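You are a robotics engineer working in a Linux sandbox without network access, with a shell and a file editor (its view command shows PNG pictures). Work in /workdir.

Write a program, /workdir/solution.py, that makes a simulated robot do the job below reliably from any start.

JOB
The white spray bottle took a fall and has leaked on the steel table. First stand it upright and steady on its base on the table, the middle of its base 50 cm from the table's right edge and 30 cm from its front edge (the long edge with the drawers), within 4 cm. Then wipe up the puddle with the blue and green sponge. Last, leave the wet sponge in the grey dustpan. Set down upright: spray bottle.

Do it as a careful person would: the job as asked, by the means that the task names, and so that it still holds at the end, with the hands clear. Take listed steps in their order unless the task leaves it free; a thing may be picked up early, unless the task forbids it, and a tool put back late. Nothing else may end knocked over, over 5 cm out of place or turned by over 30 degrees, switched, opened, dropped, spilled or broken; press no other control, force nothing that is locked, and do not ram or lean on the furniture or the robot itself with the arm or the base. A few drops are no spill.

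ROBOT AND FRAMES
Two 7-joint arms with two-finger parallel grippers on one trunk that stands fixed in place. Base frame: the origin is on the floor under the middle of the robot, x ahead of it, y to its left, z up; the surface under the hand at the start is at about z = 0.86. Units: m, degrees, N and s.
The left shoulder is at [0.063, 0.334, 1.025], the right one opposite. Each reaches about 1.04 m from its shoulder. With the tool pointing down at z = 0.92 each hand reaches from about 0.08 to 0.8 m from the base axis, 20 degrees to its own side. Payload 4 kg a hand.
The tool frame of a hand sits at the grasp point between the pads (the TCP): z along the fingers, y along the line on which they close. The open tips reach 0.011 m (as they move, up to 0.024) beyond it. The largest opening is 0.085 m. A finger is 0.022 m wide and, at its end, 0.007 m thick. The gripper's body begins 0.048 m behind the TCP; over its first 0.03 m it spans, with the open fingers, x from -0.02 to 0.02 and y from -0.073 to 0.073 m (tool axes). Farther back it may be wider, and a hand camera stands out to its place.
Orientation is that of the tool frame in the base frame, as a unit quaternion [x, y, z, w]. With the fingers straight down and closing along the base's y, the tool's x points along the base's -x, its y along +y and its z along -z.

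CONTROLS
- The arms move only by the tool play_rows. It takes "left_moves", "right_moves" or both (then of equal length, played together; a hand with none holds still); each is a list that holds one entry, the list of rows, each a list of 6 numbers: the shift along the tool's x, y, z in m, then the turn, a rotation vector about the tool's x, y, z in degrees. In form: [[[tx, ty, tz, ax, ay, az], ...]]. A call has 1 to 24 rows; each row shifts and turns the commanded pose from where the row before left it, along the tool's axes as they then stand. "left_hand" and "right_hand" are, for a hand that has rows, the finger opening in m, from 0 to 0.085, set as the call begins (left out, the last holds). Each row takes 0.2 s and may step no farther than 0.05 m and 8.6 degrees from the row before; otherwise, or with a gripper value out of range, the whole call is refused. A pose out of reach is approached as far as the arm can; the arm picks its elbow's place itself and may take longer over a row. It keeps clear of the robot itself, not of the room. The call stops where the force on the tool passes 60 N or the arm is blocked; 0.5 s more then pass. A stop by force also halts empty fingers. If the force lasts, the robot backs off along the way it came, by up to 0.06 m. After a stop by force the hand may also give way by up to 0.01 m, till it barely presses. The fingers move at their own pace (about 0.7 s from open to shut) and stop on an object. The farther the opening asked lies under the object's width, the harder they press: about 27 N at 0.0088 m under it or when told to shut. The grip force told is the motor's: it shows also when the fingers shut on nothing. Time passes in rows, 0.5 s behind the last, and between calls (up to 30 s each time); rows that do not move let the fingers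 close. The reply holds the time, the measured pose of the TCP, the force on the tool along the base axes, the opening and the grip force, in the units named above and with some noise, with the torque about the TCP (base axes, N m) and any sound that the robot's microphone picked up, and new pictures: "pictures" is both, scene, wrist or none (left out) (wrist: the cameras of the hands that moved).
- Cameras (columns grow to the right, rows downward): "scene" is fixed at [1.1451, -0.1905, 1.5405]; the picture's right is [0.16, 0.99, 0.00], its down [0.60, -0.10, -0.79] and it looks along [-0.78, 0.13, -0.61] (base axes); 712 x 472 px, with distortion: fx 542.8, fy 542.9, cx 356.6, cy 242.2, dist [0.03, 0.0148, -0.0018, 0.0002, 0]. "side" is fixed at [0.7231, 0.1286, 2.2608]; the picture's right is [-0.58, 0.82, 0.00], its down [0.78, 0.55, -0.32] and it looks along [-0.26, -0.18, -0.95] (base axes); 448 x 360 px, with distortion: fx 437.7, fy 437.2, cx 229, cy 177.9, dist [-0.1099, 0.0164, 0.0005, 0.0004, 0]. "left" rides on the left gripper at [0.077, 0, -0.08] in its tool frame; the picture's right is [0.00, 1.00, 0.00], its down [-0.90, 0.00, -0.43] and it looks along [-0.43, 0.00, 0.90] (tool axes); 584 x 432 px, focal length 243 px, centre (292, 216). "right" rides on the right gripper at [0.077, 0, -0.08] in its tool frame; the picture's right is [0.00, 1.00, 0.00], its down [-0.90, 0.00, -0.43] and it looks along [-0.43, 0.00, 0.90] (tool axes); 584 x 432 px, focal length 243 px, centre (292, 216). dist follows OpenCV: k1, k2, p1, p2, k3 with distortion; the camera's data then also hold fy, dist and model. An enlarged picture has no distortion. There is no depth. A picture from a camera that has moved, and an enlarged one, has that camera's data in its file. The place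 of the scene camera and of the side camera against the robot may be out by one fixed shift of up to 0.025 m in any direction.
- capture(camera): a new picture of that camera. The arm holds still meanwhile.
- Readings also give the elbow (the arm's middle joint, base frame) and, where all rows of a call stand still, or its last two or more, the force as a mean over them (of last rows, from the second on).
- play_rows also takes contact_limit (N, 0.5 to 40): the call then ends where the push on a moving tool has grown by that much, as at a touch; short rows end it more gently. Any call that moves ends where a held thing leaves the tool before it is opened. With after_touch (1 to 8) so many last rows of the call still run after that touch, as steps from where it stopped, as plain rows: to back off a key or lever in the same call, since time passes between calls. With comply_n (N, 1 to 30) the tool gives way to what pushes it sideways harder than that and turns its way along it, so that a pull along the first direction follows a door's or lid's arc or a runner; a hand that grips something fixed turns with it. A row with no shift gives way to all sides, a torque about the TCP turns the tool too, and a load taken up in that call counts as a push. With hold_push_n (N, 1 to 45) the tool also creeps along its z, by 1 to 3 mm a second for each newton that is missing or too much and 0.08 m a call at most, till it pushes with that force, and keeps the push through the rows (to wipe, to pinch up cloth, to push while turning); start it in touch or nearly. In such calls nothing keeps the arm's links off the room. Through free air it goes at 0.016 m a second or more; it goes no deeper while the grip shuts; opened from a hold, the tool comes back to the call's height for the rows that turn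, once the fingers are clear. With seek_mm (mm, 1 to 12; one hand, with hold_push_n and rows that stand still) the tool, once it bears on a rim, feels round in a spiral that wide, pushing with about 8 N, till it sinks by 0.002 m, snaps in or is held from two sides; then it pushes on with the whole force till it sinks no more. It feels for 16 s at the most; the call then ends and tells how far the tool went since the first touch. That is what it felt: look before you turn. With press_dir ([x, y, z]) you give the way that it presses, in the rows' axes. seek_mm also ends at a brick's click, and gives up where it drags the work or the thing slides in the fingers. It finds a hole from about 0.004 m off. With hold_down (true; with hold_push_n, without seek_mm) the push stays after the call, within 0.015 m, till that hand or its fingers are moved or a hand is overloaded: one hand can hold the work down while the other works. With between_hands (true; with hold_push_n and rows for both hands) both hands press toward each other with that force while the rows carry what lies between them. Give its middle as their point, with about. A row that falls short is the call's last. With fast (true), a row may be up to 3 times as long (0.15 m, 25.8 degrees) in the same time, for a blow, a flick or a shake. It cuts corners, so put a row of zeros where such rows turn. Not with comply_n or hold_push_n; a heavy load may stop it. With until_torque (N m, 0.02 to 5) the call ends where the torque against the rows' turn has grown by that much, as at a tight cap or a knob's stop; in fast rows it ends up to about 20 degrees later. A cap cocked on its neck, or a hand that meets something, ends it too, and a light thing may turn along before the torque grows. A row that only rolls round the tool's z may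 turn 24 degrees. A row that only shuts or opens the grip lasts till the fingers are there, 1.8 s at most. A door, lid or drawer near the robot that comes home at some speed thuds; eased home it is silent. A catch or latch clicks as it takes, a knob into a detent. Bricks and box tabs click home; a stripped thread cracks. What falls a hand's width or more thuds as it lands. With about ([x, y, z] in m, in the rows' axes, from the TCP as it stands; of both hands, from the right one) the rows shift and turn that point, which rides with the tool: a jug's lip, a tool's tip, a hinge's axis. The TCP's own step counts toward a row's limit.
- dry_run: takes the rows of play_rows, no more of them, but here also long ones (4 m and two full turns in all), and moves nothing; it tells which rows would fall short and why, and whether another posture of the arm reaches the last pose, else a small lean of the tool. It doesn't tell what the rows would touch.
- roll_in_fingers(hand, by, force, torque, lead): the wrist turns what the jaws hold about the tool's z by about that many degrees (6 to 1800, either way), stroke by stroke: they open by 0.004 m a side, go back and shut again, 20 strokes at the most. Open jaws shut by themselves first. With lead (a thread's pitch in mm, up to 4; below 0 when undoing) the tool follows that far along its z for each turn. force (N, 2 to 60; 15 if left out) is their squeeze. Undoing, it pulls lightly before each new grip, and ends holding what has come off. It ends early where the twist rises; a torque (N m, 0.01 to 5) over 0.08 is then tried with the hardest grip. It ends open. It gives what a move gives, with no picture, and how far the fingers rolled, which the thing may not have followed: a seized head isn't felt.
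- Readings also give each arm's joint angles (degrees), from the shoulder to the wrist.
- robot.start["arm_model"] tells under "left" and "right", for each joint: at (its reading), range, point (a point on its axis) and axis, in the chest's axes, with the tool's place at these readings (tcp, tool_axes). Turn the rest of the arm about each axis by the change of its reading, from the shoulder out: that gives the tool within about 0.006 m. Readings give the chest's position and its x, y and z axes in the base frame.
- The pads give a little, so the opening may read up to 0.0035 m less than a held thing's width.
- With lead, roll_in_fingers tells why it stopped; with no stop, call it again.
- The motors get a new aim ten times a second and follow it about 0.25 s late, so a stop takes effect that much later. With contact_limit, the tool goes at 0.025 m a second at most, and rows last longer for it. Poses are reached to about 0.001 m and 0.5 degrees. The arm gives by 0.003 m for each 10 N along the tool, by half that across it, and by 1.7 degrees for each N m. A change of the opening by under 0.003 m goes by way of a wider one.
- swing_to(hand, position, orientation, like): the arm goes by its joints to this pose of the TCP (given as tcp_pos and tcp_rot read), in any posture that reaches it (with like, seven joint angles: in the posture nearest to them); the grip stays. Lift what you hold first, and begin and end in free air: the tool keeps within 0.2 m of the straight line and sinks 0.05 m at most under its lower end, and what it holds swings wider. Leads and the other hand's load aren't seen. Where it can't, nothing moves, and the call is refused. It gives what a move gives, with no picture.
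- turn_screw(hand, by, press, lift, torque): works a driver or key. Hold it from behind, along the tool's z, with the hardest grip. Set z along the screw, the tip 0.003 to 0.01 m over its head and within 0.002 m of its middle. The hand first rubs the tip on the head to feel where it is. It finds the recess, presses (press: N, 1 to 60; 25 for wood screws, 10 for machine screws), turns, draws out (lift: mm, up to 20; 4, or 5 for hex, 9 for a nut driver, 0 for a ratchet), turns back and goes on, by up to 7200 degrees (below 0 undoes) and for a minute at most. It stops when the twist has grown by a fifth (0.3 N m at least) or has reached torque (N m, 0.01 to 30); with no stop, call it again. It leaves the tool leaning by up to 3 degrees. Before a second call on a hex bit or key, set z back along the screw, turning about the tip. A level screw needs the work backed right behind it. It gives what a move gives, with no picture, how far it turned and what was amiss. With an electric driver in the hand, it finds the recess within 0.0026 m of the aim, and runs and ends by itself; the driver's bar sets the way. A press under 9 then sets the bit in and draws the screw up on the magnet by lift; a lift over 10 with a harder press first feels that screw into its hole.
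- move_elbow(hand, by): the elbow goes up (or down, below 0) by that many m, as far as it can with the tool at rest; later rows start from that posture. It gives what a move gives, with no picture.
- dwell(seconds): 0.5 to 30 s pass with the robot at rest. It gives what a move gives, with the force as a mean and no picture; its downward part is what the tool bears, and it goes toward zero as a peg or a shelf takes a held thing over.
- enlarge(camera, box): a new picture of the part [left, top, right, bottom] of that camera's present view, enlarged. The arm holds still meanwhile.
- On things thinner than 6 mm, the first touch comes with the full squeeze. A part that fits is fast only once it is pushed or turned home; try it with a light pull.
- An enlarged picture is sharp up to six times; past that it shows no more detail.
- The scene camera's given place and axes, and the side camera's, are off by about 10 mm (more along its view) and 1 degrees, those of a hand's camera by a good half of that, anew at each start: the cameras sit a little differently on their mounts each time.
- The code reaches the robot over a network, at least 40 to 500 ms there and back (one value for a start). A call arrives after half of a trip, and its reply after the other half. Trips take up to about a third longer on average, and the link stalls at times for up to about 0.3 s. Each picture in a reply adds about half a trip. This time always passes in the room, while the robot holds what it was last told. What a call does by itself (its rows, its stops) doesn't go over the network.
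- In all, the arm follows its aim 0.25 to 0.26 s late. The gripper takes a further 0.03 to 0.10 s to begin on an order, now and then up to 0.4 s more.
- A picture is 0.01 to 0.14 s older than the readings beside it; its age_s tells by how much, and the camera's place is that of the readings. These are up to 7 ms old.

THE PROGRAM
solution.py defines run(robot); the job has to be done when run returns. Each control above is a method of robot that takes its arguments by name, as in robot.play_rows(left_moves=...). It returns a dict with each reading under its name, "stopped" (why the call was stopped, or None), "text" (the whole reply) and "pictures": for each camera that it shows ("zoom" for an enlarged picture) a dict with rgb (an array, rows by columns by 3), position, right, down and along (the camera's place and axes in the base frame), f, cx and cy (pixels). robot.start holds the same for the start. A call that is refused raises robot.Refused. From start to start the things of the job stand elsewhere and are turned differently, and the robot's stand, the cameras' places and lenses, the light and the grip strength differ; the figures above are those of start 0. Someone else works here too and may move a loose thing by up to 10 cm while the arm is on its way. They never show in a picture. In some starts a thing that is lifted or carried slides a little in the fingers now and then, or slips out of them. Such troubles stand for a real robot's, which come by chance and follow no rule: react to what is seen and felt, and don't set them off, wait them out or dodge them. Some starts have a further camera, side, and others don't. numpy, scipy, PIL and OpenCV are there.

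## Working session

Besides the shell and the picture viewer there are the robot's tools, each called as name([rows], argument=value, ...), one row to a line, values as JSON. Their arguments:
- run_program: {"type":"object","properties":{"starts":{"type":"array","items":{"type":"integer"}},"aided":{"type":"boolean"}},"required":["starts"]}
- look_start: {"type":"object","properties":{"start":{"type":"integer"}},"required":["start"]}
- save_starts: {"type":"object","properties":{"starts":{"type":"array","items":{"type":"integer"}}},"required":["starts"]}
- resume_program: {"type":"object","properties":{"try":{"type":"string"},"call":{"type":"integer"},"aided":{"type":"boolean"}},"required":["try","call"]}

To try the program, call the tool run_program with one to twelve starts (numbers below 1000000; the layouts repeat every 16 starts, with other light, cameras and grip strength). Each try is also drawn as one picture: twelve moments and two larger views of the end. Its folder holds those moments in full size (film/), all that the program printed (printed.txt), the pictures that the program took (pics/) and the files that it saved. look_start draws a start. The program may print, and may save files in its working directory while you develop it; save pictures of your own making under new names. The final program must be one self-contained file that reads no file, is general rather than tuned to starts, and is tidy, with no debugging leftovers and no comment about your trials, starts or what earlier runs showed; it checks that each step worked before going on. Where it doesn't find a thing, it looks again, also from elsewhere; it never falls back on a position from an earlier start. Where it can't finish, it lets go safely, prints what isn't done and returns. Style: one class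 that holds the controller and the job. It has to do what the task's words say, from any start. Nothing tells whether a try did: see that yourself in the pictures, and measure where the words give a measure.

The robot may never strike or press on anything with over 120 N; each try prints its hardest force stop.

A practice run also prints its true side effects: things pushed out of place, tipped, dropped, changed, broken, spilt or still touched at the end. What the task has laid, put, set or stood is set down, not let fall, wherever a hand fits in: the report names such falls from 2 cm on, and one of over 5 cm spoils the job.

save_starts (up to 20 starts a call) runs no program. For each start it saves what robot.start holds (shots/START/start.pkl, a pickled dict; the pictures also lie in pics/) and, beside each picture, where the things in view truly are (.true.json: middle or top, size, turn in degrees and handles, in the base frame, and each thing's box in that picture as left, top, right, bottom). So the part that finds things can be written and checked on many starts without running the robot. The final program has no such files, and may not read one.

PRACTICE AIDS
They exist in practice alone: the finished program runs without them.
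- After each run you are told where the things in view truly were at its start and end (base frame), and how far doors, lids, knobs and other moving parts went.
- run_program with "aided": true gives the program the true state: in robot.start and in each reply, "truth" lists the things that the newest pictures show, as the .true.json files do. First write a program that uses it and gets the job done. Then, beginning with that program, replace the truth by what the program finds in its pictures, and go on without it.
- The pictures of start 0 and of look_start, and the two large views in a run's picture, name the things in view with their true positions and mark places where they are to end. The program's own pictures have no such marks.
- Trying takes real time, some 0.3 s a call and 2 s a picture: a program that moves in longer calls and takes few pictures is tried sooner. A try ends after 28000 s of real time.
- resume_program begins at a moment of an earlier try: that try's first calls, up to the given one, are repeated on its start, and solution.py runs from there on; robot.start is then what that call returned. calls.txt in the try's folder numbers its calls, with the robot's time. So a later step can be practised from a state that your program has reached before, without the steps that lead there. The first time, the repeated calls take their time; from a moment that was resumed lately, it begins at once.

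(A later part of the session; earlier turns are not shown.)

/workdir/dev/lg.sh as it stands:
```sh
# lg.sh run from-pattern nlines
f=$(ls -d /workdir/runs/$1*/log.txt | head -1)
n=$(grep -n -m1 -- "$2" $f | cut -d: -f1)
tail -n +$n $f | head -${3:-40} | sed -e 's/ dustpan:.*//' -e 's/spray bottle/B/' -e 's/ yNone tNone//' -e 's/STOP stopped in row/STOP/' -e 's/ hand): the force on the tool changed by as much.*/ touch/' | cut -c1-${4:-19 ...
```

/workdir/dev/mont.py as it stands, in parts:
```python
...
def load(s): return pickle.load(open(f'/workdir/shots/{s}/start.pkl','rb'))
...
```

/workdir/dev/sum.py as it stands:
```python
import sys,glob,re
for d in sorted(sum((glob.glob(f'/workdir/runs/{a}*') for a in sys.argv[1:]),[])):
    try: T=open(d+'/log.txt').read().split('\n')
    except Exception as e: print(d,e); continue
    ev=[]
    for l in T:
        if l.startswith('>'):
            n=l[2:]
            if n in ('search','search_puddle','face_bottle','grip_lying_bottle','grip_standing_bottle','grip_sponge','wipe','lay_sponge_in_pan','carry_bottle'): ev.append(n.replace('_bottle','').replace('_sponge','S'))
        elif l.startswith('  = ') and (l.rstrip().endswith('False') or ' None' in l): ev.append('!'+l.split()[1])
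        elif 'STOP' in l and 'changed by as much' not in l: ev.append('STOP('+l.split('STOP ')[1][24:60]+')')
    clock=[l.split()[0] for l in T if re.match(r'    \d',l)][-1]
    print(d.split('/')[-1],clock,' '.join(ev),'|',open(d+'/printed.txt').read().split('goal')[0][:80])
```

```bash
cd /workdir; python3 dev/sum.py 013; sh dev/lg.sh 013_start23 "> wipe_puddle" 80 200
```

```text
013_start17 234.3 grip_lying STOP(hand): the held thing left the tool;) !SHORT grip_lying face grip_standing carry face gripS wipe layS_in_pan search face !find_bottle !face_bottle search !find_bottle !find_bottle !find_bottle face | 
013_start18 196.4 !find_pan grip_lying face grip_standing carry face gripS wipe search layS_in_pan search face | 
013_start19 325.2 grip_lying STOP(hand): the held thing left the tool;) !SHORT grip_lying STOP(hand): the held thing left the tool;) !SHORT grip_lying face grip_standing carry !hang_bottle face grip_standing carry !hang_bottle face grip_standing carry face gripS wipe layS_in_pan search face | 
013_start20 185.6 grip_lying face grip_standing carry face gripS wipe layS_in_pan search face | 
013_start21 212.9 !find_pan grip_lying face grip_standing carry face gripS wipe search layS_in_pan search face | 
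013_start22 195.1 grip_lying face grip_standing carry face gripS wipe layS_in_pan search face | 
013_start23 248.6 grip_lying face grip_standing carry !hang_bottle face grip_standing carry face gripS wipe !SHORT !wipe wipe !SHORT !wipe wipe !SHORT !wipe wipe !SHORT !wipe wipe !SHORT !wipe wipe !SHORT !wipe wipe !SHORT !wipe wipe !SHORT !wipe | Stopped: the table stays wet. Not done: wipe up the puddle; leave the sponge in 
013_start24 193.2 !find_pan grip_lying face grip_standing carry face gripS wipe search layS_in_pan search face | 
013_start25 228.5 grip_lying face grip_standing carry !SHORT face !SHORT !find_bottle !face_bottle search !SHORT !find_bottle !SHORT face !SHORT grip_standing !SHORT !grip_standing_bottle face !SHORT !find_bottle !face_bottle search !find_bottle !SHORT !find_bottle !find_bottle face gripS wipe layS_in_pan search face | 
013_start26 233.8 grip_lying face grip_standing carry face gripS wipe layS_in_pan search face | 
013_start27 223.9 grip_lying face grip_standing carry face gripS wipe layS_in_pan search face !find_bottle !face_bottle search face | 
013_start28 203.6 !find_pan grip_lying face grip_standing carry face gripS wipe search layS_in_pan search face | 
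> wipe_puddle
> take_sponge
    shot 21 right B:[0.557, 0.051, 0.995] y15.0 t0 sponge:[0.474, -0.313, 0.876]
  = find_sponge <flat [ 0.473 -0.314] 19.7 sc 1619.21 {2: 0.86, 3: 0.41, 6: -0.0}> 0.01s
> grip_sponge
    132.1 r n10 [ 0.473 -0.312  0.989] y20 p0 F[-0.3, -0.1, 0.4] T[0.0, -0.01, 0.0] g0.076/0.1 j[131, -39, 97, 97, 39, 79, 159]  
    shot 22 right B:[0.557, 0.051, 0.995] y15.0 t0 sponge:[0.474, -0.313, 0.876]
  = find_sponge <flat [ 0.473 -0.314] 20.6 sc 7727.53 {2: 0.97, 3: 0.82, 6: -0.17}> 0.02s
    133.5 r n3 [ 0.473 -0.315  0.937] y20 p-0 F[1.0, 0.1, -0.4] T[0.01, 0.02, -0.01] g0.076/0.0 j[132, -42, 101, 104, 44, 71, 156]  
    shot 23 right B:[0.557, 0.051, 0.995] y15.0 t0 sponge:[0.474, -0.313, 0.876]
  = find_sponge <flat [ 0.473 -0.314] 20.3 sc 12866.90 {2: 0.97, 3: 0.86, 6: -0.22}> 0.02s
    136.4 r n11 [ 0.473 -0.314  0.889] y20 p-0 F[0.0, 1.2, -0.4] T[-0.04, 0.01, 0.01] g0.076/0.1 j[135, -45, 106, 108, 49, 65, 152]  
    138.5 r n3 [ 0.473 -0.314  0.891] y20 p0 F[-0.5, 0.1, 6.2] T[0.02, 0.03, -0.02] g0.038/10.3 j[135, -45, 106, 107, 48, 66, 153]  
    139.9 r n4 [ 0.473 -0.314  0.919] y20 p0 F[0.0, -0.3, 0.4] T[-0.01, 0.0, 0.0] g0.038/6.9 j[134, -43, 103, 105, 45, 69, 155]  
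> wipe
    143.1 r n13 [ 0.37  -0.18   0.928] y0 p0 F[0.3, -0.1, 0.1] T[-0.05, 0.05, 0.0] g0.038/8.2 j[149, -28, 106, 116, 32, 58, 121]  
> set_down
    145.6 r n11 [ 0.371 -0.181  0.896] y0 p0 F[-0.1, -0.4, 2.2] T[-0.03, -0.01, -0.02] g0.037/9.1 j[153, -31, 111, 119, 37, 54, 117] STOP 10 (right touch
  = set_down True 
    149.4 r n17 [ 0.371 -0.041  0.892] y-0 p-0 F[-1.3, -2.0, 4.4] T[-0.05, 0.01, -0.02] g0.037/8.9 j[176, -48, 104, 105, 50, 69, 90]  
    150.2 r n4 [ 0.374 -0.039  0.892] y-0 p-0 F[-2.9, -1.2, 3.5] T[-0.07, 0.06, -0.01] g0.037/9.4 j[175, -56, 95, 105, 57, 77, 84]  
  = SHORT right [ 0.391 -0.029  0.892  0.25   0.   ] [ 0.374 -0.039  0.892 -0.344 -0.115] False
    151.5 r n4 [ 0.374 -0.039  0.921] y0 p-0 F[0.7, 0.0, -0.6] T[0.03, -0.03, -0.02] g0.037/8.5 j[174, -55, 91, 102, 56, 81, 85]  
  = wipe False 
> take_sponge
> wipe
    154.5 r n12 [ 0.37  -0.181  0.927] y0 p-0 F[-0.4, -1.3, -0.5] T[0.01, 0.04, -0.03] g0.037/8.4 j[149, -54, 79, 116, 54, 82, 92]  
> set_down
    156.9 r n10 [ 0.37  -0.181  0.896] y0 p-0 F[0.4, 0.3, 0.4] T[0.02, 0.01, 0.02] g0.037/8.8 j[150, -57, 83, 119, 58, 79, 90] STOP 9 (right touch
  = set_down True 
    160.7 r n17 [ 0.37  -0.04   0.892] y0 p-0 F[-0.4, -3.1, 4.4] T[-0.08, 0.01, -0.01] g0.037/9.1 j[175, -57, 93, 105, 59, 79, 83]  
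    161.7 r n4 [ 0.377 -0.035  0.893] y-0 p0 F[-1.8, -1.5, 4.5] T[-0.03, 0.07, 0.0] g0.037/9.9 j[175, -60, 90, 104, 61, 82, 82]  
  = SHORT right [ 0.391 -0.029  0.892  0.25   0.   ] [ 0.377 -0.035  0.893 -0.229  0.001] False
    163.0 r n4 [ 0.378 -0.037  0.919] y0 p-0 F[-0.6, -0.5, -0.5] T[-0.01, 0.01, 0.0] g0.037/8.1 j[174, -59, 87, 102, 59, 85, 83]  
  = wipe False 
> take_sponge
> wipe
    166.0 r n12 [ 0.37  -0.181  0.926] y0 p-0 F[0.3, 0.0, -0.3] T[-0.02, 0.02, 0.03] g0.037/8.2 j[151, -59, 75, 116, 56, 87, 89]  
> set_down
    168.4 r n10 [ 0.37  -0.181  0.896] y0 p-0 F[-0.2, -0.4, 2.2] T[-0.01, 0.03, 0.03] g0.037/8.5 j[151, -61, 79, 119, 60, 84, 87] STOP 9 (right touch
  = set_down True 
    172.4 r n17 [ 0.37  -0.039  0.892] y-0 p-0 F[-0.7, -3.3, 3.6] T[-0.07, 0.02, -0.01] g0.037/9.4 j[175, -61, 89, 105, 62, 83, 80]  
    173.2 r n4 [ 0.373 -0.038  0.893] y-0 p0 F[-2.1, -1.9, 4.5] T[-0.07, 0.03, 0.02] g0.037/8.8 j[175, -57, 94, 105, 58, 78, 83]  
  = SHORT right [ 0.391 -0.029  0.892  0.25   0.   ] [ 0.373 -0.038  0.893 -0.344  0.   ] False
    174.7 r n4 [ 0.372 -0.038  0.921] y0 p0 F[0.2, 0.8, -0.7] T[0.01, 0.03, 0.01] g0.037/8.0 j[175, -55, 91, 102, 55, 81, 85]  
  = wipe False 
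> take_sponge
> wipe
    177.6 r n12 [ 0.37  -0.181  0.927] y0 p-0 F[0.0, 0.3, -0.3] T[0.0, 0.02, 0.01] g0.037/8.6 j[149, -55, 79, 116, 54, 82, 92]  
> set_down
    180.0 r n10 [ 0.371 -0.18   0.896] y0 p-0 F[0.3, -0.4, 1.3] T[-0.04, 0.01, 0.05] g0.037/8.9 j[150, -57, 83, 119, 58, 79, 90] STOP 9 (right touch
  = set_down True 
    183.8 r n17 [ 0.371 -0.041  0.892] y-0 p-0 F[-0.4, -2.6, 4.2] T[-0.09, 0.03, 0.01] g0.037/9.3 j[175, -57, 93, 105, 59, 79, 82]  
    184.8 r n4 [ 0.376 -0.037  0.892] y0 p0 F[-2.3, -1.7, 3.8] T[-0.05, 0.05, -0.02] g0.037/8.9 j[175, -60, 90, 104, 61, 82, 82]  
  = SHORT right [ 0.391 -0.029  0.892  0.25   0.   ] [ 0.376 -0.037  0.892  0.229  0.114] False
    186.2 r n4 [ 0.376 -0.037  0.92 ] y0 p0 F[0.4, 0.6, 0.0] T[0.0, 0.0, 0.0] g0.037/8.4 j[175, -57, 89, 101, 57, 84, 84]  
  = wipe False 
> take_sponge
> wipe
    189.1 r n12 [ 0.37  -0.181  0.927] y0 p0 F[0.3, -0.4, -0.5] T[0.02, 0.03, 0.0] g0.037/8.9 j[150, -57, 77, 116, 55, 85, 90]  
> set_down
    191.6 r n11 [ 0.37  -0.18   0.896] y0 p0 F[0.0, -1.1, 1.3] T[0.02, -0.01, -0.02] g0.037/8.5 j[151, -60, 80, 119, 59, 82, 88] STOP 9 (right touch
  = set_down True 
    195.6 r n17 [ 0.37  -0.039  0.893] y0 p-0 F[-0.4, -2.3, 3.5] T[-0.1, 0.0, 0.02] g0.037/9.3 j[175, -59, 90, 105, 61, 81, 81]  
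    196.4 r n4 [ 0.372 -0.038  0.892] y0 p-0 F[-1.8, -2.1, 4.7] T[-0.04, 0.01, 0.01] g0.037/9.0 j[175, -56, 94, 105, 58, 78, 83]  
  = SHORT right [ 0.391 -0.029  0.893  0.25   0.   ] [ 0.372 -0.038  0.892  0.23  -0.23 ] False
    197.8 r n4 [ 0.372 -0.038  0.921] y0 p-0 F[0.4, -0.6, -1.2] T[-0.01, -0.03, -0.01] g0.037/8.1 j[174, -56, 90, 102, 56, 82, 84]  
  = wipe False 
> take_sponge
> wipe
    200.8 r n12 [ 0.371 -0.181  0.927] y0 p-0 F[-0.8, -0.5, -0.9] T[-0.01, 0.03, -0.01] g0.037/7.5 j[150, -56, 78, 116, 55, 84, 91]  
> set_down
    203.2 r n10 [ 0.37  -0.18   0.896] y0 p-0 F[0.4, 0.3, 2.6] T[0.03, 0.02, 0.04] g0.037/8.3 j[151, -58, 81, 119, 59, 81, 89] STOP 9 (right touch
  = set_down True 
    207.1 r n17 [ 0.371 -0.039  0.893] y1 p-0 F[-0.7, -3.1, 3.8] T[-0.09, 0.0, 0.02] g0.037/8.8 j[175, -59, 91, 105, 60, 80, 82]  
    207.9 r n4 [ 0.373 -0.037  0.893] y1 p-0 F[-2.0, -2.3, 3.7] T[-0.07, 0.04, -0.01] g0.037/9.3 j[175, -57, 93, 105, 59, 78, 84]  
  = SHORT right [ 0.391 -0.029  0.893  0.25   0.   ] [ 0.373 -0.037  0.893  0.573 -0.23 ] False
    209.3 r n4 [ 0.372 -0.037  0.921] y1 p0 F[-0.6, 0.4, -1.5] T[0.02, 0.01, 0.01] g0.037/7.9 j[175, -54, 91, 102, 55, 81, 86]  
  = wipe False 
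> take_sponge
```

```bash
cd /workdir && for r in 013_start23 013_start17 013_start25; do echo $r; grep -E "^    [0-9.]+ r " runs/$r/log.txt | head -16 | sed -e 's/F\[.*j\[/j[/' ; done; python3 - <<'EOF'
import pickle
for i in range(0,40):
    s=pickle.load(open(f'/workdir/shots/{i}/start.pkl','rb'))
    print(i,[int(a) for a in s['left_joint angles']],[int(a) for a in s['right_joint angles']], s['left_tcp_pos'], s['right_tcp_pos'])
EOF
```

```text
013_start23
    7.8 r n4 [ 0.38 -0.2   1.16] y-5 p-0 j[133, -16, 91, 82, 16, 96, 135]  
    9.4 r n4 [ 0.42 -0.25  1.16] y-10 p10 j[143, -27, 102, 70, 20, 108, 134]  
    11.3 r n6 [ 0.401 -0.24   1.16 ] y-25 p-5 j[117, -7, 91, 85, 11, 90, 129]  
    14.2 r n7 [ 0.44 -0.25  1.15] y-8 p12 j[148, -31, 105, 66, 22, 110, 136]  
    16.3 r n5 [ 0.412 -0.147  1.148] y-8 p16 j[164, -33, 108, 64, 19, 111, 122]  
    19.8 r n8 [ 0.36  -0.321  1.181] y-15 p0 j[95, -17, 69, 84, 16, 101, 141]  
    132.1 r n10 [ 0.473 -0.312  0.989] y20 p0 j[131, -39, 97, 97, 39, 79, 159]  
    133.5 r n3 [ 0.473 -0.315  0.937] y20 p-0 j[132, -42, 101, 104, 44, 71, 156]  
    136.4 r n11 [ 0.473 -0.314  0.889] y20 p-0 j[135, -45, 106, 108, 49, 65, 152]  
    138.5 r n3 [ 0.473 -0.314  0.891] y20 p0 j[135, -45, 106, 107, 48, 66, 153]  
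    139.9 r n4 [ 0.473 -0.314  0.919] y20 p0 j[134, -43, 103, 105, 45, 69, 155]  
    143.1 r n13 [ 0.37  -0.18   0.928] y0 p0 j[149, -28, 106, 116, 32, 58, 121]  
    145.6 r n11 [ 0.371 -0.181  0.896] y0 p0 j[153, -31, 111, 119, 37, 54, 117] STOP stopped in row 10 (right hand): the force on the tool changed by as much as was asked; the commanded pose now lies on the row's li 
    149.4 r n17 [ 0.371 -0.041  0.892] y-0 p-0 j[176, -48, 104, 105, 50, 69, 90]  
    150.2 r n4 [ 0.374 -0.039  0.892] y-0 p-0 j[175, -56, 95, 105, 57, 77, 84]  
    151.5 r n4 [ 0.374 -0.039  0.921] y0 p-0 j[174, -55, 91, 102, 56, 81, 85]  
013_start17
    7.5 r n3 [ 0.379 -0.2    1.159] y-5 p-0 j[-36, 16, -78, 79, 16, 97, 134]  
    9.2 r n4 [ 0.421 -0.25   1.16 ] y-10 p10 j[-30, 27, -71, 67, 19, 108, 134]  
    11.1 r n6 [ 0.4  -0.24  1.16] y-25 p-5 j[-43, 10, -74, 82, 14, 91, 125]  
    13.8 r n7 [ 0.44 -0.25  1.15] y-8 p12 j[-25, 32, -69, 63, 21, 110, 136]  
    15.6 r n5 [ 0.404 -0.152  1.15 ] y-8 p16 j[-11, 32, -67, 63, 17, 110, 123]  
    18.9 r n8 [ 0.36  -0.32   1.179] y-15 p0 j[-78, 12, -96, 82, 12, 99, 148]  
    124.0 r n15 [ 0.337 -0.317  1.085] y-80 p0 j[-106, 7, -114, 102, 6, 81, 90]  
    127.5 r n15 [ 0.314 -0.314  0.99 ] y-145 p0 j[-115, 4, -119, 119, 4, 62, 29]  
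    128.9 r n3 [ 0.313 -0.315  0.937] y-145 p-0 j[-122, -5, -117, 126, -6, 51, 44]  
    131.8 r n11 [ 0.313 -0.315  0.888] y-145 p-0 j[-130, -14, -120, 132, -18, 42, 58]  
    133.8 r n3 [ 0.313 -0.314  0.89 ] y-145 p0 j[-129, -13, -119, 132, -17, 42, 57]  
    135.2 r n4 [ 0.313 -0.315  0.918] y-145 p0 j[-123, -8, -115, 128, -11, 48, 50]  
    139.6 r n19 [ 0.344 -0.248  0.99 ] y-74 p0 j[-114, -5, -122, 114, -5, 63, 100]  
    144.0 r n19 [ 0.373 -0.18   0.927] y-0 p0 j[-125, -17, -138, 113, -14, 53, 173]  
    146.3 r n10 [ 0.373 -0.181  0.895] y-0 p0 j[-130, -20, -143, 116, -16, 47, 175] STOP stopped in row 9 (right hand): the force on the tool changed by as much as was asked; the commanded pose now lies on the row's lin 
    150.3 r n17 [ 0.374 -0.027  0.891] y-0 p0 j[-115, -30, -145, 101, -20, 54, 158]  
013_start25
    8.8 r n5 [ 0.38  -0.2    1.159] y-5 p-0 j[23, 4, 1, 81, 0, 94, 153]  
    10.7 r n4 [ 0.42  -0.251  1.16 ] y-10 p10 j[14, 14, 7, 69, -5, 105, 161]  
    13.0 r n6 [ 0.401 -0.239  1.161] y-25 p-5 j[22, 2, 4, 83, 3, 90, 137]  
    16.4 r n7 [ 0.44  -0.251  1.15 ] y-8 p12 j[12, 18, 6, 65, -5, 107, 164]  
    18.7 r n5 [ 0.41  -0.15   1.149] y-8 p16 j[24, 21, 5, 63, -9, 109, 150]  
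    22.7 r n8 [ 0.359 -0.32   1.179] y-15 p0 j[12, -1, 10, 84, 0, 97, 163]  
    139.1 r n10 [ 0.393 -0.184  0.989] y-50 p0 j[24, 11, 0, 104, 0, 64, 106]  
    140.9 r n3 [ 0.39  -0.188  0.939] y-50 p0 j[23, 14, 0, 111, 0, 54, 107]  
    144.4 r n12 [ 0.389 -0.186  0.887] y-50 p0 j[22, 19, 0, 116, 0, 43, 107]  
    146.2 r n3 [ 0.39  -0.186  0.889] y-50 p0 j[22, 18, 0, 116, 0, 43, 107]  
    147.7 r n4 [ 0.39  -0.186  0.918] y-50 p0 j[23, 16, 0, 113, 0, 50, 106]  
    151.9 r n17 [ 0.421 -0.127  0.926] y-1 p-0 j[23, 22, -8, 102, 4, 55, 146]  
    154.6 r n10 [ 0.421 -0.127  0.893] y-1 p-0 j[23, 25, -8, 105, 4, 49, 145] STOP stopped in row 10 (right hand): the force on the tool changed by as much as was asked; the commanded pose now lies on the row's li 
    158.7 r n17 [0.421 0.027 0.89 ] y-0 p-0 j[38, 35, -10, 87, 7, 57, 129]  
    160.2 r n4 [0.443 0.03  0.89 ] y-0 p0 j[36, 37, -10, 83, 6, 59, 131]  
    164.4 r n17 [ 0.446 -0.125  0.889] y-0 p-0 j[19, 27, -12, 102, 7, 50, 144]  
0 [34, 28, -4, 46, 2, 106, 142] [92, -11, 52, 76, 9, 109, 143] [0.4588, 0.0303, 1.1737] [0.3029, -0.2234, 1.2358]
1 [25, 5, -9, 77, 0, 97, 145] [-16, 11, -45, 73, 8, 98, 152] [0.3503, 0.1369, 1.1739] [0.4081, -0.212, 1.174]
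2 [38, 13, -2, 68, 0, 98, 139] [-28, 13, -61, 74, 12, 98, 149] [0.3697, 0.0688, 1.1738] [0.4044, -0.219, 1.1741]
3 [34, 7, 0, 75, 0, 97, 145] [27, 2, -2, 71, 0, 106, 149] [0.3564, 0.1207, 1.174] [0.3357, -0.1698, 1.2238]
4 [31, 7, -4, 75, 0, 97, 144] [30, 3, 0, 71, 0, 105, 148] [0.3561, 0.121, 1.1739] [0.3405, -0.1596, 1.2181]
5 [32, 14, -11, 66, 3, 99, 136] [-59, 19, -96, 81, 19, 100, 146] [0.3714, 0.0595, 1.1736] [0.3691, -0.2741, 1.1738]
6 [39, 10, 1, 71, 0, 98, 142] [129, -19, 88, 79, 19, 100, 142] [0.3657, 0.0878, 1.1736] [0.3964, -0.2332, 1.1741]
7 [36, 12, -4, 69, 0, 98, 139] [116, -23, 71, 78, 23, 108, 140] [0.3685, 0.0761, 1.1737] [0.3672, -0.277, 1.2048]
8 [37, 10, -1, 71, 0, 98, 141] [35, -1, 7, 80, 0, 101, 152] [0.3656, 0.0888, 1.1736] [0.3222, -0.1937, 1.1994]
9 [33, 6, 0, 76, 0, 97, 145] [13, 3, -18, 80, 1, 97, 147] [0.3538, 0.1274, 1.1739] [0.3414, -0.1585, 1.1737]
10 [40, 13, 0, 67, 0, 99, 139] [-46, 13, -77, 78, 13, 98, 151] [0.3706, 0.0645, 1.1737] [0.3861, -0.2498, 1.1739]
11 [34, 15, -9, 59, 2, 105, 137] [-50, 17, -87, 78, 18, 99, 146] [0.3707, 0.0641, 1.2075] [0.3834, -0.254, 1.1737]
12 [33, 7, -2, 75, 0, 97, 144] [14, 2, -17, 80, 0, 96, 148] [0.3566, 0.1195, 1.1735] [0.3403, -0.1601, 1.1737]
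13 [53, 14, 17, 65, -4, 99, 142] [27, 0, 0, 70, 0, 109, 152] [0.3726, 0.051, 1.1741] [0.3258, -0.188, 1.2389]
14 [34, 9, -2, 72, 0, 97, 142] [89, -6, 55, 77, 5, 105, 147] [0.3624, 0.101, 1.1736] [0.3182, -0.2007, 1.2208]
15 [34, 10, -4, 71, 0, 98, 141] [100, -10, 76, 80, 10, 101, 157] [0.3648, 0.0922, 1.1739] [0.3659, -0.2785, 1.1956]
16 [38, 13, 0, 59, 0, 106, 140] [-61, 16, -93, 81, 16, 99, 150] [0.3687, 0.0749, 1.2143] [0.3689, -0.2746, 1.1738]
17 [34, 10, -3, 71, 0, 98, 141] [-43, 17, -82, 77, 18, 99, 145] [0.3643, 0.093, 1.1739] [0.3917, -0.241, 1.1741]
18 [30, 7, -4, 69, 0, 103, 144] [94, -9, 56, 79, 8, 106, 143] [0.3556, 0.1229, 1.2048] [0.3123, -0.2104, 1.2196]
19 [37, 11, -1, 70, 0, 98, 141] [29, 0, 1, 76, 0, 103, 151] [0.3668, 0.0833, 1.1738] [0.3289, -0.1825, 1.2107]
20 [31, 6, -2, 71, 0, 102, 145] [30, 3, -2, 79, 0, 97, 147] [0.3518, 0.1332, 1.1993] [0.3449, -0.1501, 1.1737]
21 [25, 13, -19, 68, 4, 98, 136] [114, -25, 64, 75, 25, 113, 138] [0.3685, 0.0752, 1.1736] [0.3539, -0.2941, 1.2256]
22 [39, 11, 1, 65, 0, 103, 141] [80, -11, 43, 75, 8, 112, 145] [0.3663, 0.0852, 1.199] [0.2914, -0.2377, 1.2486]
23 [38, 13, -1, 61, 0, 104, 140] [110, -20, 72, 84, 19, 100, 145] [0.3693, 0.0714, 1.205] [0.3673, -0.2763, 1.1737]
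24 [36, 15, -5, 57, 1, 107, 138] [30, 0, 1, 74, 0, 104, 151] [0.3706, 0.064, 1.2143] [0.3303, -0.1802, 1.2162]
25 [28, 2, -2, 76, 0, 101, 149] [33, 8, -3, 67, 0, 103, 143] [0.3397, 0.1613, 1.1969] [0.3585, -0.114, 1.2049]
26 [38, 13, -1, 62, 0, 104, 140] [-54, 13, -84, 79, 13, 98, 152] [0.3693, 0.0716, 1.2021] [0.3772, -0.2631, 1.1739]
27 [44, 14, 5, 66, -1, 99, 140] [97, -9, 57, 75, 8, 110, 143] [0.3722, 0.0545, 1.1737] [0.3092, -0.2144, 1.2391]
28 [45, 13, 6, 67, -1, 99, 141] [29, 2, -2, 76, 0, 101, 148] [0.3707, 0.0631, 1.1738] [0.3408, -0.1597, 1.1953]
29 [24, 26, -20, 50, 8, 104, 139] [100, -11, 74, 77, 11, 105, 157] [0.4563, 0.0567, 1.174] [0.3617, -0.2842, 1.2114]
30 [36, 12, -4, 69, 0, 98, 139] [58, -3, 29, 78, 1, 103, 151] [0.3685, 0.0757, 1.1739] [0.3205, -0.1972, 1.2102]
31 [37, 7, 1, 74, 0, 97, 144] [-35, 11, -63, 76, 10, 98, 153] [0.3589, 0.1125, 1.1736] [0.3936, -0.2376, 1.174]
32 [33, 29, -7, 39, 4, 111, 141] [-42, 14, -75, 77, 14, 98, 149] [0.4582, 0.0379, 1.201] [0.3907, -0.2424, 1.1738]
33 [28, 8, -9, 73, 1, 97, 142] [133, -19, 92, 78, 19, 100, 142] [0.3599, 0.11, 1.1737] [0.4012, -0.2248, 1.1741]
34 [34, 9, -2, 72, 0, 98, 142] [89, -8, 52, 73, 7, 111, 146] [0.3629, 0.099, 1.1738] [0.3052, -0.2198, 1.2484]
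35 [34, 5, 0, 77, 0, 97, 146] [30, 3, 0, 74, 0, 102, 148] [0.3524, 0.1321, 1.1738] [0.3418, -0.1571, 1.2015]
36 [22, 6, -12, 72, 1, 101, 145] [28, 1, 0, 72, 0, 106, 151] [0.3505, 0.1364, 1.1955] [0.3302, -0.1802, 1.2269]
37 [46, 14, 7, 65, -1, 99, 140] [88, -11, 50, 82, 8, 104, 143] [0.3724, 0.0526, 1.1738] [0.3056, -0.2196, 1.2105]
38 [42, 13, 3, 67, 0, 99, 140] [29, 0, 1, 71, 0, 107, 152] [0.3708, 0.0638, 1.1739] [0.3265, -0.1866, 1.232]
39 [36, 9, 0, 72, 0, 97, 142] [121, -25, 70, 76, 25, 110, 137] [0.363, 0.0995, 1.1738] [0.3707, -0.2725, 1.2119]
```

```bash
cd /workdir && sh dev/lg.sh 013_start25 "> carry_bottle" 75 170
```

```text
> carry_bottle
> hang_bottle
    73.8 l n2 [0.472 0.339 1.113] y22 p-25 F[1.0, 0.8, -8.2] T[-0.02, -0.01, -0.03] g0.032/27.9 j[120, 8, 124, 103, 1, 57, 160]  
    75.0 l n2 [0.472 0.338 1.123] y22 p-25 F[0.9, 0.7, -8.0] T[0.02, 0.03, -0.02] g0.032/27.9 j[120, 8, 125, 101, 0, 59, 161]  
  = hang_bottle True 
    78.7 l n15 [0.508 0.28  1.123] y20 p-25 F[-0.7, 0.0, -6.8] T[-0.03, 0.0, 0.0] g0.032/27.9 j[126, -6, 106, 95, 23, 64, 133]  
    82.5 l n15 [0.543 0.221 1.123] y19 p-25 F[-0.7, -0.2, -8.3] T[0.02, -0.03, -0.03] g0.032/28.2 j[150, -18, 112, 87, 38, 72, 118]  
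    86.2 l n15 [0.579 0.163 1.122] y17 p-25 F[-0.4, 0.9, -7.4] T[-0.01, 0.0, -0.01] g0.032/27.7 j[167, -26, 117, 77, 46, 79, 114]  
    90.0 l n15 [0.614 0.103 1.123] y15 p-25 F[-0.6, 0.8, -7.1] T[0.01, 0.01, -0.01] g0.032/27.9 j[175, -42, 101, 64, 66, 93, 108]  
> set_down
    91.7 l n17 [0.614 0.104 1.11 ] y15 p-25 F[0.1, 0.5, -4.1] T[0.02, 0.02, 0.03] g0.032/28.0 j[174, -43, 101, 67, 66, 92, 106] STOP 5 (left touch
  = set_down True 
> let_go
    93.5 l n3 [0.615 0.104 1.11 ] y15 p-25 F[-0.1, -0.5, -0.1] T[0.02, -0.02, 0.01] g0.076/0.1 j[174, -42, 101, 67, 66, 92, 106]  
    95.2 l n11 [0.601 0.102 1.144] y15 p-25 F[0.0, -0.4, -0.9] T[0.03, -0.01, -0.02] g0.076/0.1 j[175, -43, 94, 63, 70, 99, 106]  
  = SHORT left [  0.574   0.094   1.201  15.005 -24.541] [  0.601   0.102   1.144  15.456 -24.774] False
> face_bottle
    96.3 l n17 [0.601 0.104 1.151] y16 p-25 F[0.6, 0.4, -0.8] T[0.0, 0.03, 0.01] g0.085/0.1 j[175, -43, 94, 62, 70, 99, 106]  
  = SHORT left [  0.569   0.273   1.08  105.005  68.   ] [  0.601   0.104   1.151  15.945 -24.954] False
    shot 16 left B:[0.611, 0.101, 0.995] y11.0 t0 sponge:[0.39, -0.189, 0.876]
  = find_bottle None 0.15s
  = face_bottle False 
> search
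    shot 17 scene B:[0.611, 0.101, 0.995] y11.0 t0 sponge:[0.39, -0.189, 0.876]
  = find_bottle <standing [0.622 0.114] 106.2 sc 123.25 {1: -0.06, 2: 0.67, 4: 0.55, 6: -0.03}> 0.31s
    98.5 l n7 [0.601 0.104 1.152] y16 p-25 F[-0.8, -0.5, -0.3] T[0.02, -0.05, 0.01] g0.085/0.1 j[175, -43, 94, 62, 70, 100, 106]  
  = SHORT left [  0.491   0.091   1.195  10.    -10.   ] [  0.601   0.104   1.152  15.858 -24.974] False
    shot 18 left B:[0.611, 0.101, 0.995] y11.0 t0 sponge:[0.39, -0.189, 0.876]
  = find_bottle None 0.15s
    100.0 l n11 [0.601 0.106 1.153] y16 p-25 F[-0.3, 0.2, 0.1] T[0.0, -0.02, -0.03] g0.085/0.0 j[175, -42, 95, 62, 69, 99, 107]  
  = SHORT left [  0.417   0.027   1.195  55.    -20.   ] [  0.601   0.106   1.153  15.969 -24.97 ] False
    shot 19 left B:[0.611, 0.101, 0.995] y11.0 t0 sponge:[0.39, -0.189, 0.876]
  = find_bottle <standing [0.964 0.434] 80.0 sc -28.66 {1: -0.02, 2: 0.24, 4: -0.28, 6: -0.03}> 0.15s
  = search <standing [0.964 0.434] 80.0 sc -28.66 {1: -0.02, 2: 0.24, 4: -0.28, 6: -0.03}> 
> face_bottle
    101.7 l n18 [0.601 0.108 1.158] y16 p-25 F[0.4, 0.9, 0.0] T[0.0, 0.0, 0.0] g0.085/0.1 j[175, -42, 95, 61, 69, 99, 107]  
  = SHORT left [ 0.994  0.607  1.08  80.    68.   ] [  0.601   0.108   1.158  15.945 -24.954] False
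    shot 20 left B:[0.611, 0.101, 0.995] y11.0 t0 sponge:[0.39, -0.189, 0.876]
  = find_bottle <standing [0.972 0.442] 79.4 sc -22.34 {1: -0.02, 2: 0.31, 4: -0.24, 6: -0.02}> 0.17s
  = face_bottle True 
> grip_standing_bottle
    106.9 l n23 [0.75  0.383 1.187] y-6 p-25 F[0.5, 0.4, -0.2] T[-0.03, 0.01, 0.0] g0.085/0.2 j[158, -56, 66, 27, 95, 104, 175]  
  = SHORT left [  0.932   0.449   1.194 -10.625 -25.   ] [  0.75    0.383   1.187  -6.031 -24.993] False
  = grip_standing_bottle False 
> face_bottle
    110.4 l n18 [0.575 0.434 1.191] y35 p1 F[-1.5, 0.7, -1.0] T[-0.02, 0.01, 0.0] g0.085/0.1 j[154, -38, 135, 30, 29, 117, 147]  
  = SHORT left [ 1.004  0.614  1.08  79.375 68.   ] [ 0.575  0.434  1.191 34.551  0.977] False
    shot 21 left B:[0.611, 0.101, 0.995] y11.0 t0 sponge:[0.39, -0.189, 0.876]
  = find_bottle None 0.12s
  = face_bottle False 
> search
    shot 22 scene B:[0.611, 0.101, 0.995] y11.0 t0 sponge:[0.39, -0.189, 0.876]
  = find_bottle <standing [0.622 0.114] 106.2 sc 154.59 {1: -0.06, 2: 0.68, 4: 0.56, 6: -0.03}> 0.32s
    115.7 l n16 [0.49  0.092 1.196] y10 p-10 F[-0.2, -1.3, 1.1] T[0.01, 0.03, 0.05] g0.085/0.1 j[175, -39, 87, 56, 55, 113, 109]  
    shot 23 left B:[0.611, 0.101, 0.995] y11.0 t0 sponge:[0.39, -0.189, 0.876]
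  = find_bottle None 0.15s
    117.2 l n11 [0.49  0.092 1.195] y10 p-10 F[-0.7, 0.0, -0.4] T[0.02, -0.01, 0.02] g0.085/0.0 j[175, -39, 87, 57, 55, 113, 109]  
  = SHORT left [  0.417   0.027   1.195  55.    -20.   ] [  0.49    0.092   1.195   9.87  -10.331] False
    shot 24 left B:[0.611, 0.101, 0.995] y11.0 t0 sponge:[0.39, -0.189, 0.876]
  = find_bottle None 0.15s
    120.8 l n12 [0.27  0.277 1.195] y10 p-10 F[-0.3, 0.0, 0.7] T[0.0, 0.04, -0.03] g0.085/0.1 j[106, -33, 32, 95, 28, 110, 102]  
    shot 25 left B:[0.611, 0.101, 0.995] y11.0 t0 sponge:[0.39, -0.189, 0.876]
  = find_bottle None 0.16s
    124.3 l n11 [0.271 0.112 1.195] y55 p-20 F[-0.6, -0.7, -0.2] T[-0.01, -0.01, -0.02] g0.085/0.0 j[96, 3, 35, 79, 16, 105, 68]  
    shot 26 left B:[0.611, 0.101, 0.995] y11.0 t0 sponge:[0.39, -0.189, 0.876]
  = find_bottle <standing [0.612 0.103] 99.4 sc 719.05 {1: -0.01, 2: 0.91, 4: -0.08, 6: -0.0}> 0.04s
  = search <standing [0.612 0.103] 99.4 sc 719.05 {1: -0.01, 2: 0.91, 4: -0.08, 6: -0.0}> 
> face_bottle
    129.9 l n22 [0.584 0.276 1.081] y99 p68 F[0.6, -0.3, -0.1] T[-0.03, 0.01, 0.03] g0.085/0.0 j[-10, 39, 25, 83, -73, 103, 129]  
    shot 27 left B:[0.611, 0.101, 0.995] y11.0 t0 sponge:[0.39, -0.189, 0.876]
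  = find_bottle <standing [0.613 0.098] 104.1 sc 1546.02 {1: -0.01, 2: 0.73, 4: 0.37, 6: -0.0}> 0.12s
  = face_bottle True 
> park
    136.0 l n24 [0.36 0.32 1.18] y15 p0 F[0.5, -0.6, -1.0] T[-0.01, -0.02, -0.01] g0.085/0.0 j[5, -1, 3, 83, 0, 98, 162]  
> wipe_puddle
```

```bash
cd /workdir && for r in 013_start25 013_start17 013_start19; do echo $r; grep -E "^    [0-9.]+ l |^>" runs/$r/log.txt | sed -n '4,200p' | grep -v has_stayed | head -48 | sed -e 's/F\[.*j\[/j[/' | cut -c1-100 ; done; python3 dev/rs.py 013_start25 2 19,20 1
```

```text
013_start25
    3.4 l n4 [0.42 0.25 1.16] y10 p10 j[14, 14, 7, 69, -5, 105, 161]  
    5.8 l n6 [0.4  0.24 1.16] y25 p-5 j[22, 2, 4, 83, 3, 90, 137]  
> calibrate
> park
> stand_bottle
> grip_lying_bottle
    26.4 l n9 [0.334 0.343 0.991] y-0 p0 j[73, -6, 71, 119, 7, 62, 174]  
> close_on_bottle
    28.8 l n5 [0.336 0.346 0.942] y-2 p0 j[102, -12, 98, 125, 15, 53, 168]  
    32.3 l n12 [0.336 0.346 0.888] y-1 p-0 j[114, -24, 105, 131, 32, 46, 149]  
    34.3 l n3 [0.336 0.347 0.888] y-1 p-0 j[114, -24, 105, 131, 32, 46, 149]  
> raise_bottle
    38.4 l n17 [0.337 0.346 1.012] y-2 p18 j[120, -28, 101, 104, 21, 88, 154]  
    43.2 l n20 [0.423 0.262 1.038] y61 p34 j[129, -32, 120, 90, -3, 84, 111]  
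    47.9 l n20 [0.468 0.351 1.051] y105 p68 j[99, -44, 121, 103, -31, 69, 116]  
> hang_bottle
    49.0 l n2 [0.468 0.351 1.058] y105 p67 j[99, -43, 121, 103, -31, 70, 116]  
> set_down
    50.5 l n19 [0.468 0.35  1.051] y105 p68 j[99, -44, 121, 103, -31, 69, 117] STOP stopped in row 4
> let_go
    52.0 l n3 [0.468 0.35  1.051] y105 p68 j[99, -44, 121, 103, -31, 69, 116]  
    55.0 l n11 [0.442 0.448 1.05 ] y105 p68 j[94, -49, 123, 92, -24, 82, 116]  
> face_bottle
    56.7 l n5 [0.422 0.52  1.08 ] y105 p68 j[91, -51, 125, 79, -22, 95, 113]  
> grip_standing_bottle
    60.9 l n15 [0.421 0.455 1.194] y79 p13 j[114, -22, 120, 63, 7, 109, 110]  
    64.7 l n15 [0.436 0.318 1.194] y22 p-25 j[124, 15, 134, 92, -5, 74, 167]  
> close_on_bottle
    66.8 l n5 [0.451 0.33  1.158] y21 p-25 j[122, 13, 131, 97, -4, 66, 167]  
    70.6 l n13 [0.471 0.338 1.109] y22 p-25 j[118, 8, 123, 103, 0, 57, 161]  
    72.7 l n3 [0.472 0.338 1.109] y22 p-25 j[120, 8, 124, 103, 1, 56, 160]  
> carry_bottle
> hang_bottle
    73.8 l n2 [0.472 0.339 1.113] y22 p-25 j[120, 8, 124, 103, 1, 57, 160]  
    75.0 l n2 [0.472 0.338 1.123] y22 p-25 j[120, 8, 125, 101, 0, 59, 161]  
    78.7 l n15 [0.508 0.28  1.123] y20 p-25 j[126, -6, 106, 95, 23, 64, 133]  
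    82.5 l n15 [0.543 0.221 1.123] y19 p-25 j[150, -18, 112, 87, 38, 72, 118]  
    86.2 l n15 [0.579 0.163 1.122] y17 p-25 j[167, -26, 117, 77, 46, 79, 114]  
    90.0 l n15 [0.614 0.103 1.123] y15 p-25 j[175, -42, 101, 64, 66, 93, 108]  
> set_down
    91.7 l n17 [0.614 0.104 1.11 ] y15 p-25 j[174, -43, 101, 67, 66, 92, 106] STOP stopped in row 5 
> let_go
    93.5 l n3 [0.615 0.104 1.11 ] y15 p-25 j[174, -42, 101, 67, 66, 92, 106]  
    95.2 l n11 [0.601 0.102 1.144] y15 p-25 j[175, -43, 94, 63, 70, 99, 106]  
> face_bottle
    96.3 l n17 [0.601 0.104 1.151] y16 p-25 j[175, -43, 94, 62, 70, 99, 106]  
> search
    98.5 l n7 [0.601 0.104 1.152] y16 p-25 j[175, -43, 94, 62, 70, 100, 106]  
013_start17
    3.3 l n4 [0.419 0.25  1.16 ] y10 p10 j[14, 14, 7, 70, -5, 105, 161]  
    5.3 l n6 [0.4   0.239 1.16 ] y25 p-5 j[22, 2, 4, 83, 3, 90, 137]  
> calibrate
> park
> stand_bottle
> grip_lying_bottle
    21.3 l n9 [0.29  0.291 0.99 ] y6 p-0 j[18, -6, 8, 123, 1, 63, 162]  
> close_on_bottle
    23.3 l n5 [0.291 0.292 0.943] y5 p0 j[18, -2, 9, 130, 0, 52, 165]  
    26.4 l n12 [0.291 0.293 0.889] y6 p0 j[17, 5, 9, 136, -1, 38, 167]  
    28.1 l n3 [0.291 0.293 0.889] y6 p0 j[17, 5, 9, 136, -1, 38, 167]  
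> raise_bottle
    31.2 l n17 [0.291 0.293 0.982] y5 p9 j[16, 1, 10, 119, -1, 68, 168] STOP stopped in row 13 (left
> let_go
    32.8 l n3 [0.29  0.293 0.982] y5 p9 j[16, 1, 10, 119, -1, 68, 168]  
    35.5 l n11 [0.307 0.295 1.08 ] y5 p9 j[16, -2, 10, 103, -1, 87, 168]  
> grip_lying_bottle
    37.4 l n5 [0.282 0.294 0.99 ] y5 p0 j[17, -7, 7, 124, 1, 63, 164]  
> close_on_bottle
    39.3 l n5 [0.284 0.293 0.943] y4 p-0 j[17, -3, 8, 131, 0, 52, 166]  
    42.6 l n13 [0.283 0.293 0.888] y5 p-0 j[16, 4, 8, 137, 0, 38, 167]  
    44.4 l n3 [0.283 0.293 0.888] y5 p-0 j[16, 3, 8, 137, 0, 38, 167]  
> raise_bottle
    48.3 l n17 [0.283 0.294 1.013] y5 p18 j[14, 4, 10, 111, -3, 82, 172]  
    52.7 l n19 [0.375 0.222 1.038] y64 p33 j[9, 15, 20, 101, -31, 87, 135]  
    57.1 l n19 [0.415 0.312 1.051] y105 p68 j[-21, 26, 28, 115, -58, 100, 151]  
> hang_bottle
    58.0 l n2 [0.415 0.313 1.058] y105 p68 j[-21, 25, 28, 114, -58, 100, 150]  
    59.0 l n2 [0.416 0.313 1.065] y105 p68 j[-21, 25, 28, 113, -58, 101, 149]  
> set_down
    60.5 l n19 [0.415 0.313 1.051] y105 p68 j[-21, 26, 29, 114, -58, 100, 151] STOP stopped in row 5
> let_go
    61.9 l n3 [0.414 0.313 1.051] y105 p68 j[-21, 26, 29, 115, -58, 100, 151]  
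    64.7 l n11 [0.39  0.409 1.051] y105 p68 j[-47, 30, 10, 104, -48, 103, 150]  
> face_bottle
    66.2 l n5 [0.368 0.481 1.08 ] y105 p68 j[-62, 33, -2, 91, -42, 108, 142]  
> grip_standing_bottle
    70.0 l n15 [0.376 0.419 1.195] y79 p13 j[-35, 8, -11, 72, -9, 107, 122]  
    73.6 l n15 [0.388 0.279 1.193] y22 p-25 j[-13, -12, -27, 94, 9, 77, 142]  
> close_on_bottle
    75.1 l n4 [0.397 0.29  1.158] y22 p-25 j[-13, -12, -25, 100, 9, 70, 143]  
    78.4 l n13 [0.42  0.3   1.108] y22 p-25 j[-13, -8, -25, 107, 11, 60, 141]  
    80.1 l n3 [0.42  0.299 1.109] y22 p-25 j[-13, -8, -26, 106, 12, 60, 140]  
> carry_bottle
> hang_bottle
    81.1 l n2 [0.42  0.3   1.113] y22 p-25 j[-13, -8, -25, 106, 11, 61, 141]  
    82.1 l n2 [0.42  0.3   1.123] y22 p-25 j[-13, -8, -25, 104, 11, 63, 142]  
    83.6 l n16 [0.426 0.287 1.124] y22 p-25 j[-12, -7, -27, 103, 12, 63, 139] STOP stopped in row 5 
013_start19
    4.1 l n4 [0.419 0.25  1.16 ] y10 p10 j[15, 14, 9, 70, -5, 105, 162]  
    6.7 l n6 [0.401 0.238 1.16 ] y25 p-5 j[23, 2, 6, 83, 3, 90, 138]  
> calibrate
> park
> stand_bottle
> grip_lying_bottle
    27.9 l n9 [0.283 0.258 0.989] y15 p-0 j[23, -6, 5, 123, 0, 62, 145]  
> close_on_bottle
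    30.6 l n5 [0.284 0.258 0.942] y15 p-0 j[23, -2, 5, 130, 0, 51, 147]  
    34.5 l n12 [0.284 0.257 0.888] y15 p-0 j[22, 5, 5, 136, 0, 38, 148]  
    37.0 l n3 [0.285 0.257 0.889] y15 p0 j[22, 5, 5, 135, 0, 39, 148]  
> raise_bottle
    41.3 l n17 [0.284 0.257 1.014] y15 p18 j[17, 4, 9, 110, -7, 81, 159]  
    45.6 l n18 [0.377 0.202 1.037] y67 p33 j[12, 13, 21, 102, -32, 84, 131] STOP stopped in row 18 (
> let_go
    47.4 l n3 [0.377 0.202 1.037] y67 p33 j[12, 13, 21, 102, -32, 84, 131]  
    50.5 l n11 [0.399 0.252 1.121] y67 p33 j[6, 14, 22, 86, -30, 101, 129]  
> grip_lying_bottle
    54.2 l n10 [0.299 0.109 0.991] y51 p0 j[42, 6, 0, 110, 0, 63, 86]  
> close_on_bottle
    56.8 l n5 [0.301 0.109 0.942] y51 p-0 j[42, 10, 0, 116, 0, 53, 85]  
    60.7 l n12 [0.301 0.109 0.888] y51 p-0 j[43, 15, 1, 121, 0, 42, 86]  
    63.3 l n3 [0.301 0.109 0.889] y51 p0 j[43, 15, 1, 121, 0, 42, 87]  
> raise_bottle
    66.5 l n17 [0.302 0.108 0.974] y52 p8 j[36, 7, 1, 113, -9, 59, 98] STOP stopped in row 12 (left 
> let_go
    68.5 l n3 [0.301 0.107 0.974] y51 p8 j[36, 7, 1, 113, -9, 59, 98]  
    71.6 l n11 [0.31  0.118 1.072] y52 p8 j[34, 3, 1, 99, -8, 79, 97]  
> grip_lying_bottle
    74.2 l n5 [0.297 0.1   0.99 ] y54 p0 j[40, 7, -3, 110, 0, 62, 81]  
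> close_on_bottle
    76.9 l n5 [0.299 0.102 0.943] y54 p0 j[40, 10, -3, 115, 0, 53, 82]  
    81.0 l n13 [0.297 0.101 0.888] y54 p0 j[40, 16, -3, 121, 1, 42, 81]  
    83.5 l n3 [0.297 0.101 0.888] y54 p0 j[40, 16, -3, 121, 1, 42, 81]  
> raise_bottle
    87.8 l n17 [0.295 0.101 1.013] y54 p18 j[25, 6, -1, 109, -19, 68, 107]  
    91.2 l n13 [0.373 0.124 1.043] y88 p36 j[11, 5, 8, 112, -40, 66, 106]  
    94.7 l n13 [0.374 0.216 1.053] y105 p68 j[-12, 16, 26, 131, -63, 89, 151]  
> hang_bottle
    96.3 l n2 [0.375 0.217 1.056] y105 p68 j[-12, 16, 26, 130, -62, 89, 150]  
    97.5 l n2 [0.375 0.216 1.063] y105 p68 j[-12, 15, 26, 130, -62, 90, 149]  
> set_down
    99.2 l n19 [0.374 0.217 1.053] y105 p69 j[-13, 16, 26, 130, -63, 89, 152] STOP stopped in row 4 
> let_go
    100.9 l n3 [0.374 0.217 1.053] y105 p68 j[-13, 16, 26, 131, -63, 89, 152]  
    104.0 l n11 [0.348 0.313 1.054] y105 p68 j[-27, 21, 30, 123, -50, 101, 158]  
> face_bottle
    105.7 l n4 [0.329 0.386 1.079] y105 p68 j[-46, 22, 17, 112, -43, 106, 153]  Traceback (most recent call last):
  File "/workdir/dev/rs.py", line 26, in <module>
    mont([masked(S[i],len(sys.argv)<6) for i in idx],int(sys.argv[2]),'viz/rs.png',float(sys.argv[4]) if len(sys.argv)>4 else 1,[str(i) for i in idx])
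          ~~~~~~^^^^^^^^^^^^^^^^^^^^^^
  File "/workdir/dev/rs.py", line 22, in masked
    v=view(s,past); im=s['picture']['rgb'].astype(float); im[v['clear']<0.5]=im[v['clear']<0.5]*0.6+np.array([80,0,0]); return im.clip(0,255).astype(np.uint8)
  File "/workdir/dev/rs.py", line 20, in view
    return (J.look_past_bottle if past else J.look)(s['camera'])
           ~~~~~~~~~~~~~~~~~~~~~~~~~~~~~~~~~~~~~~~~^^^^^^^^^^^^^
  File "lib", line 756, in look_past_bottle
TypeError: 'NoneType' object is not subscriptable
```

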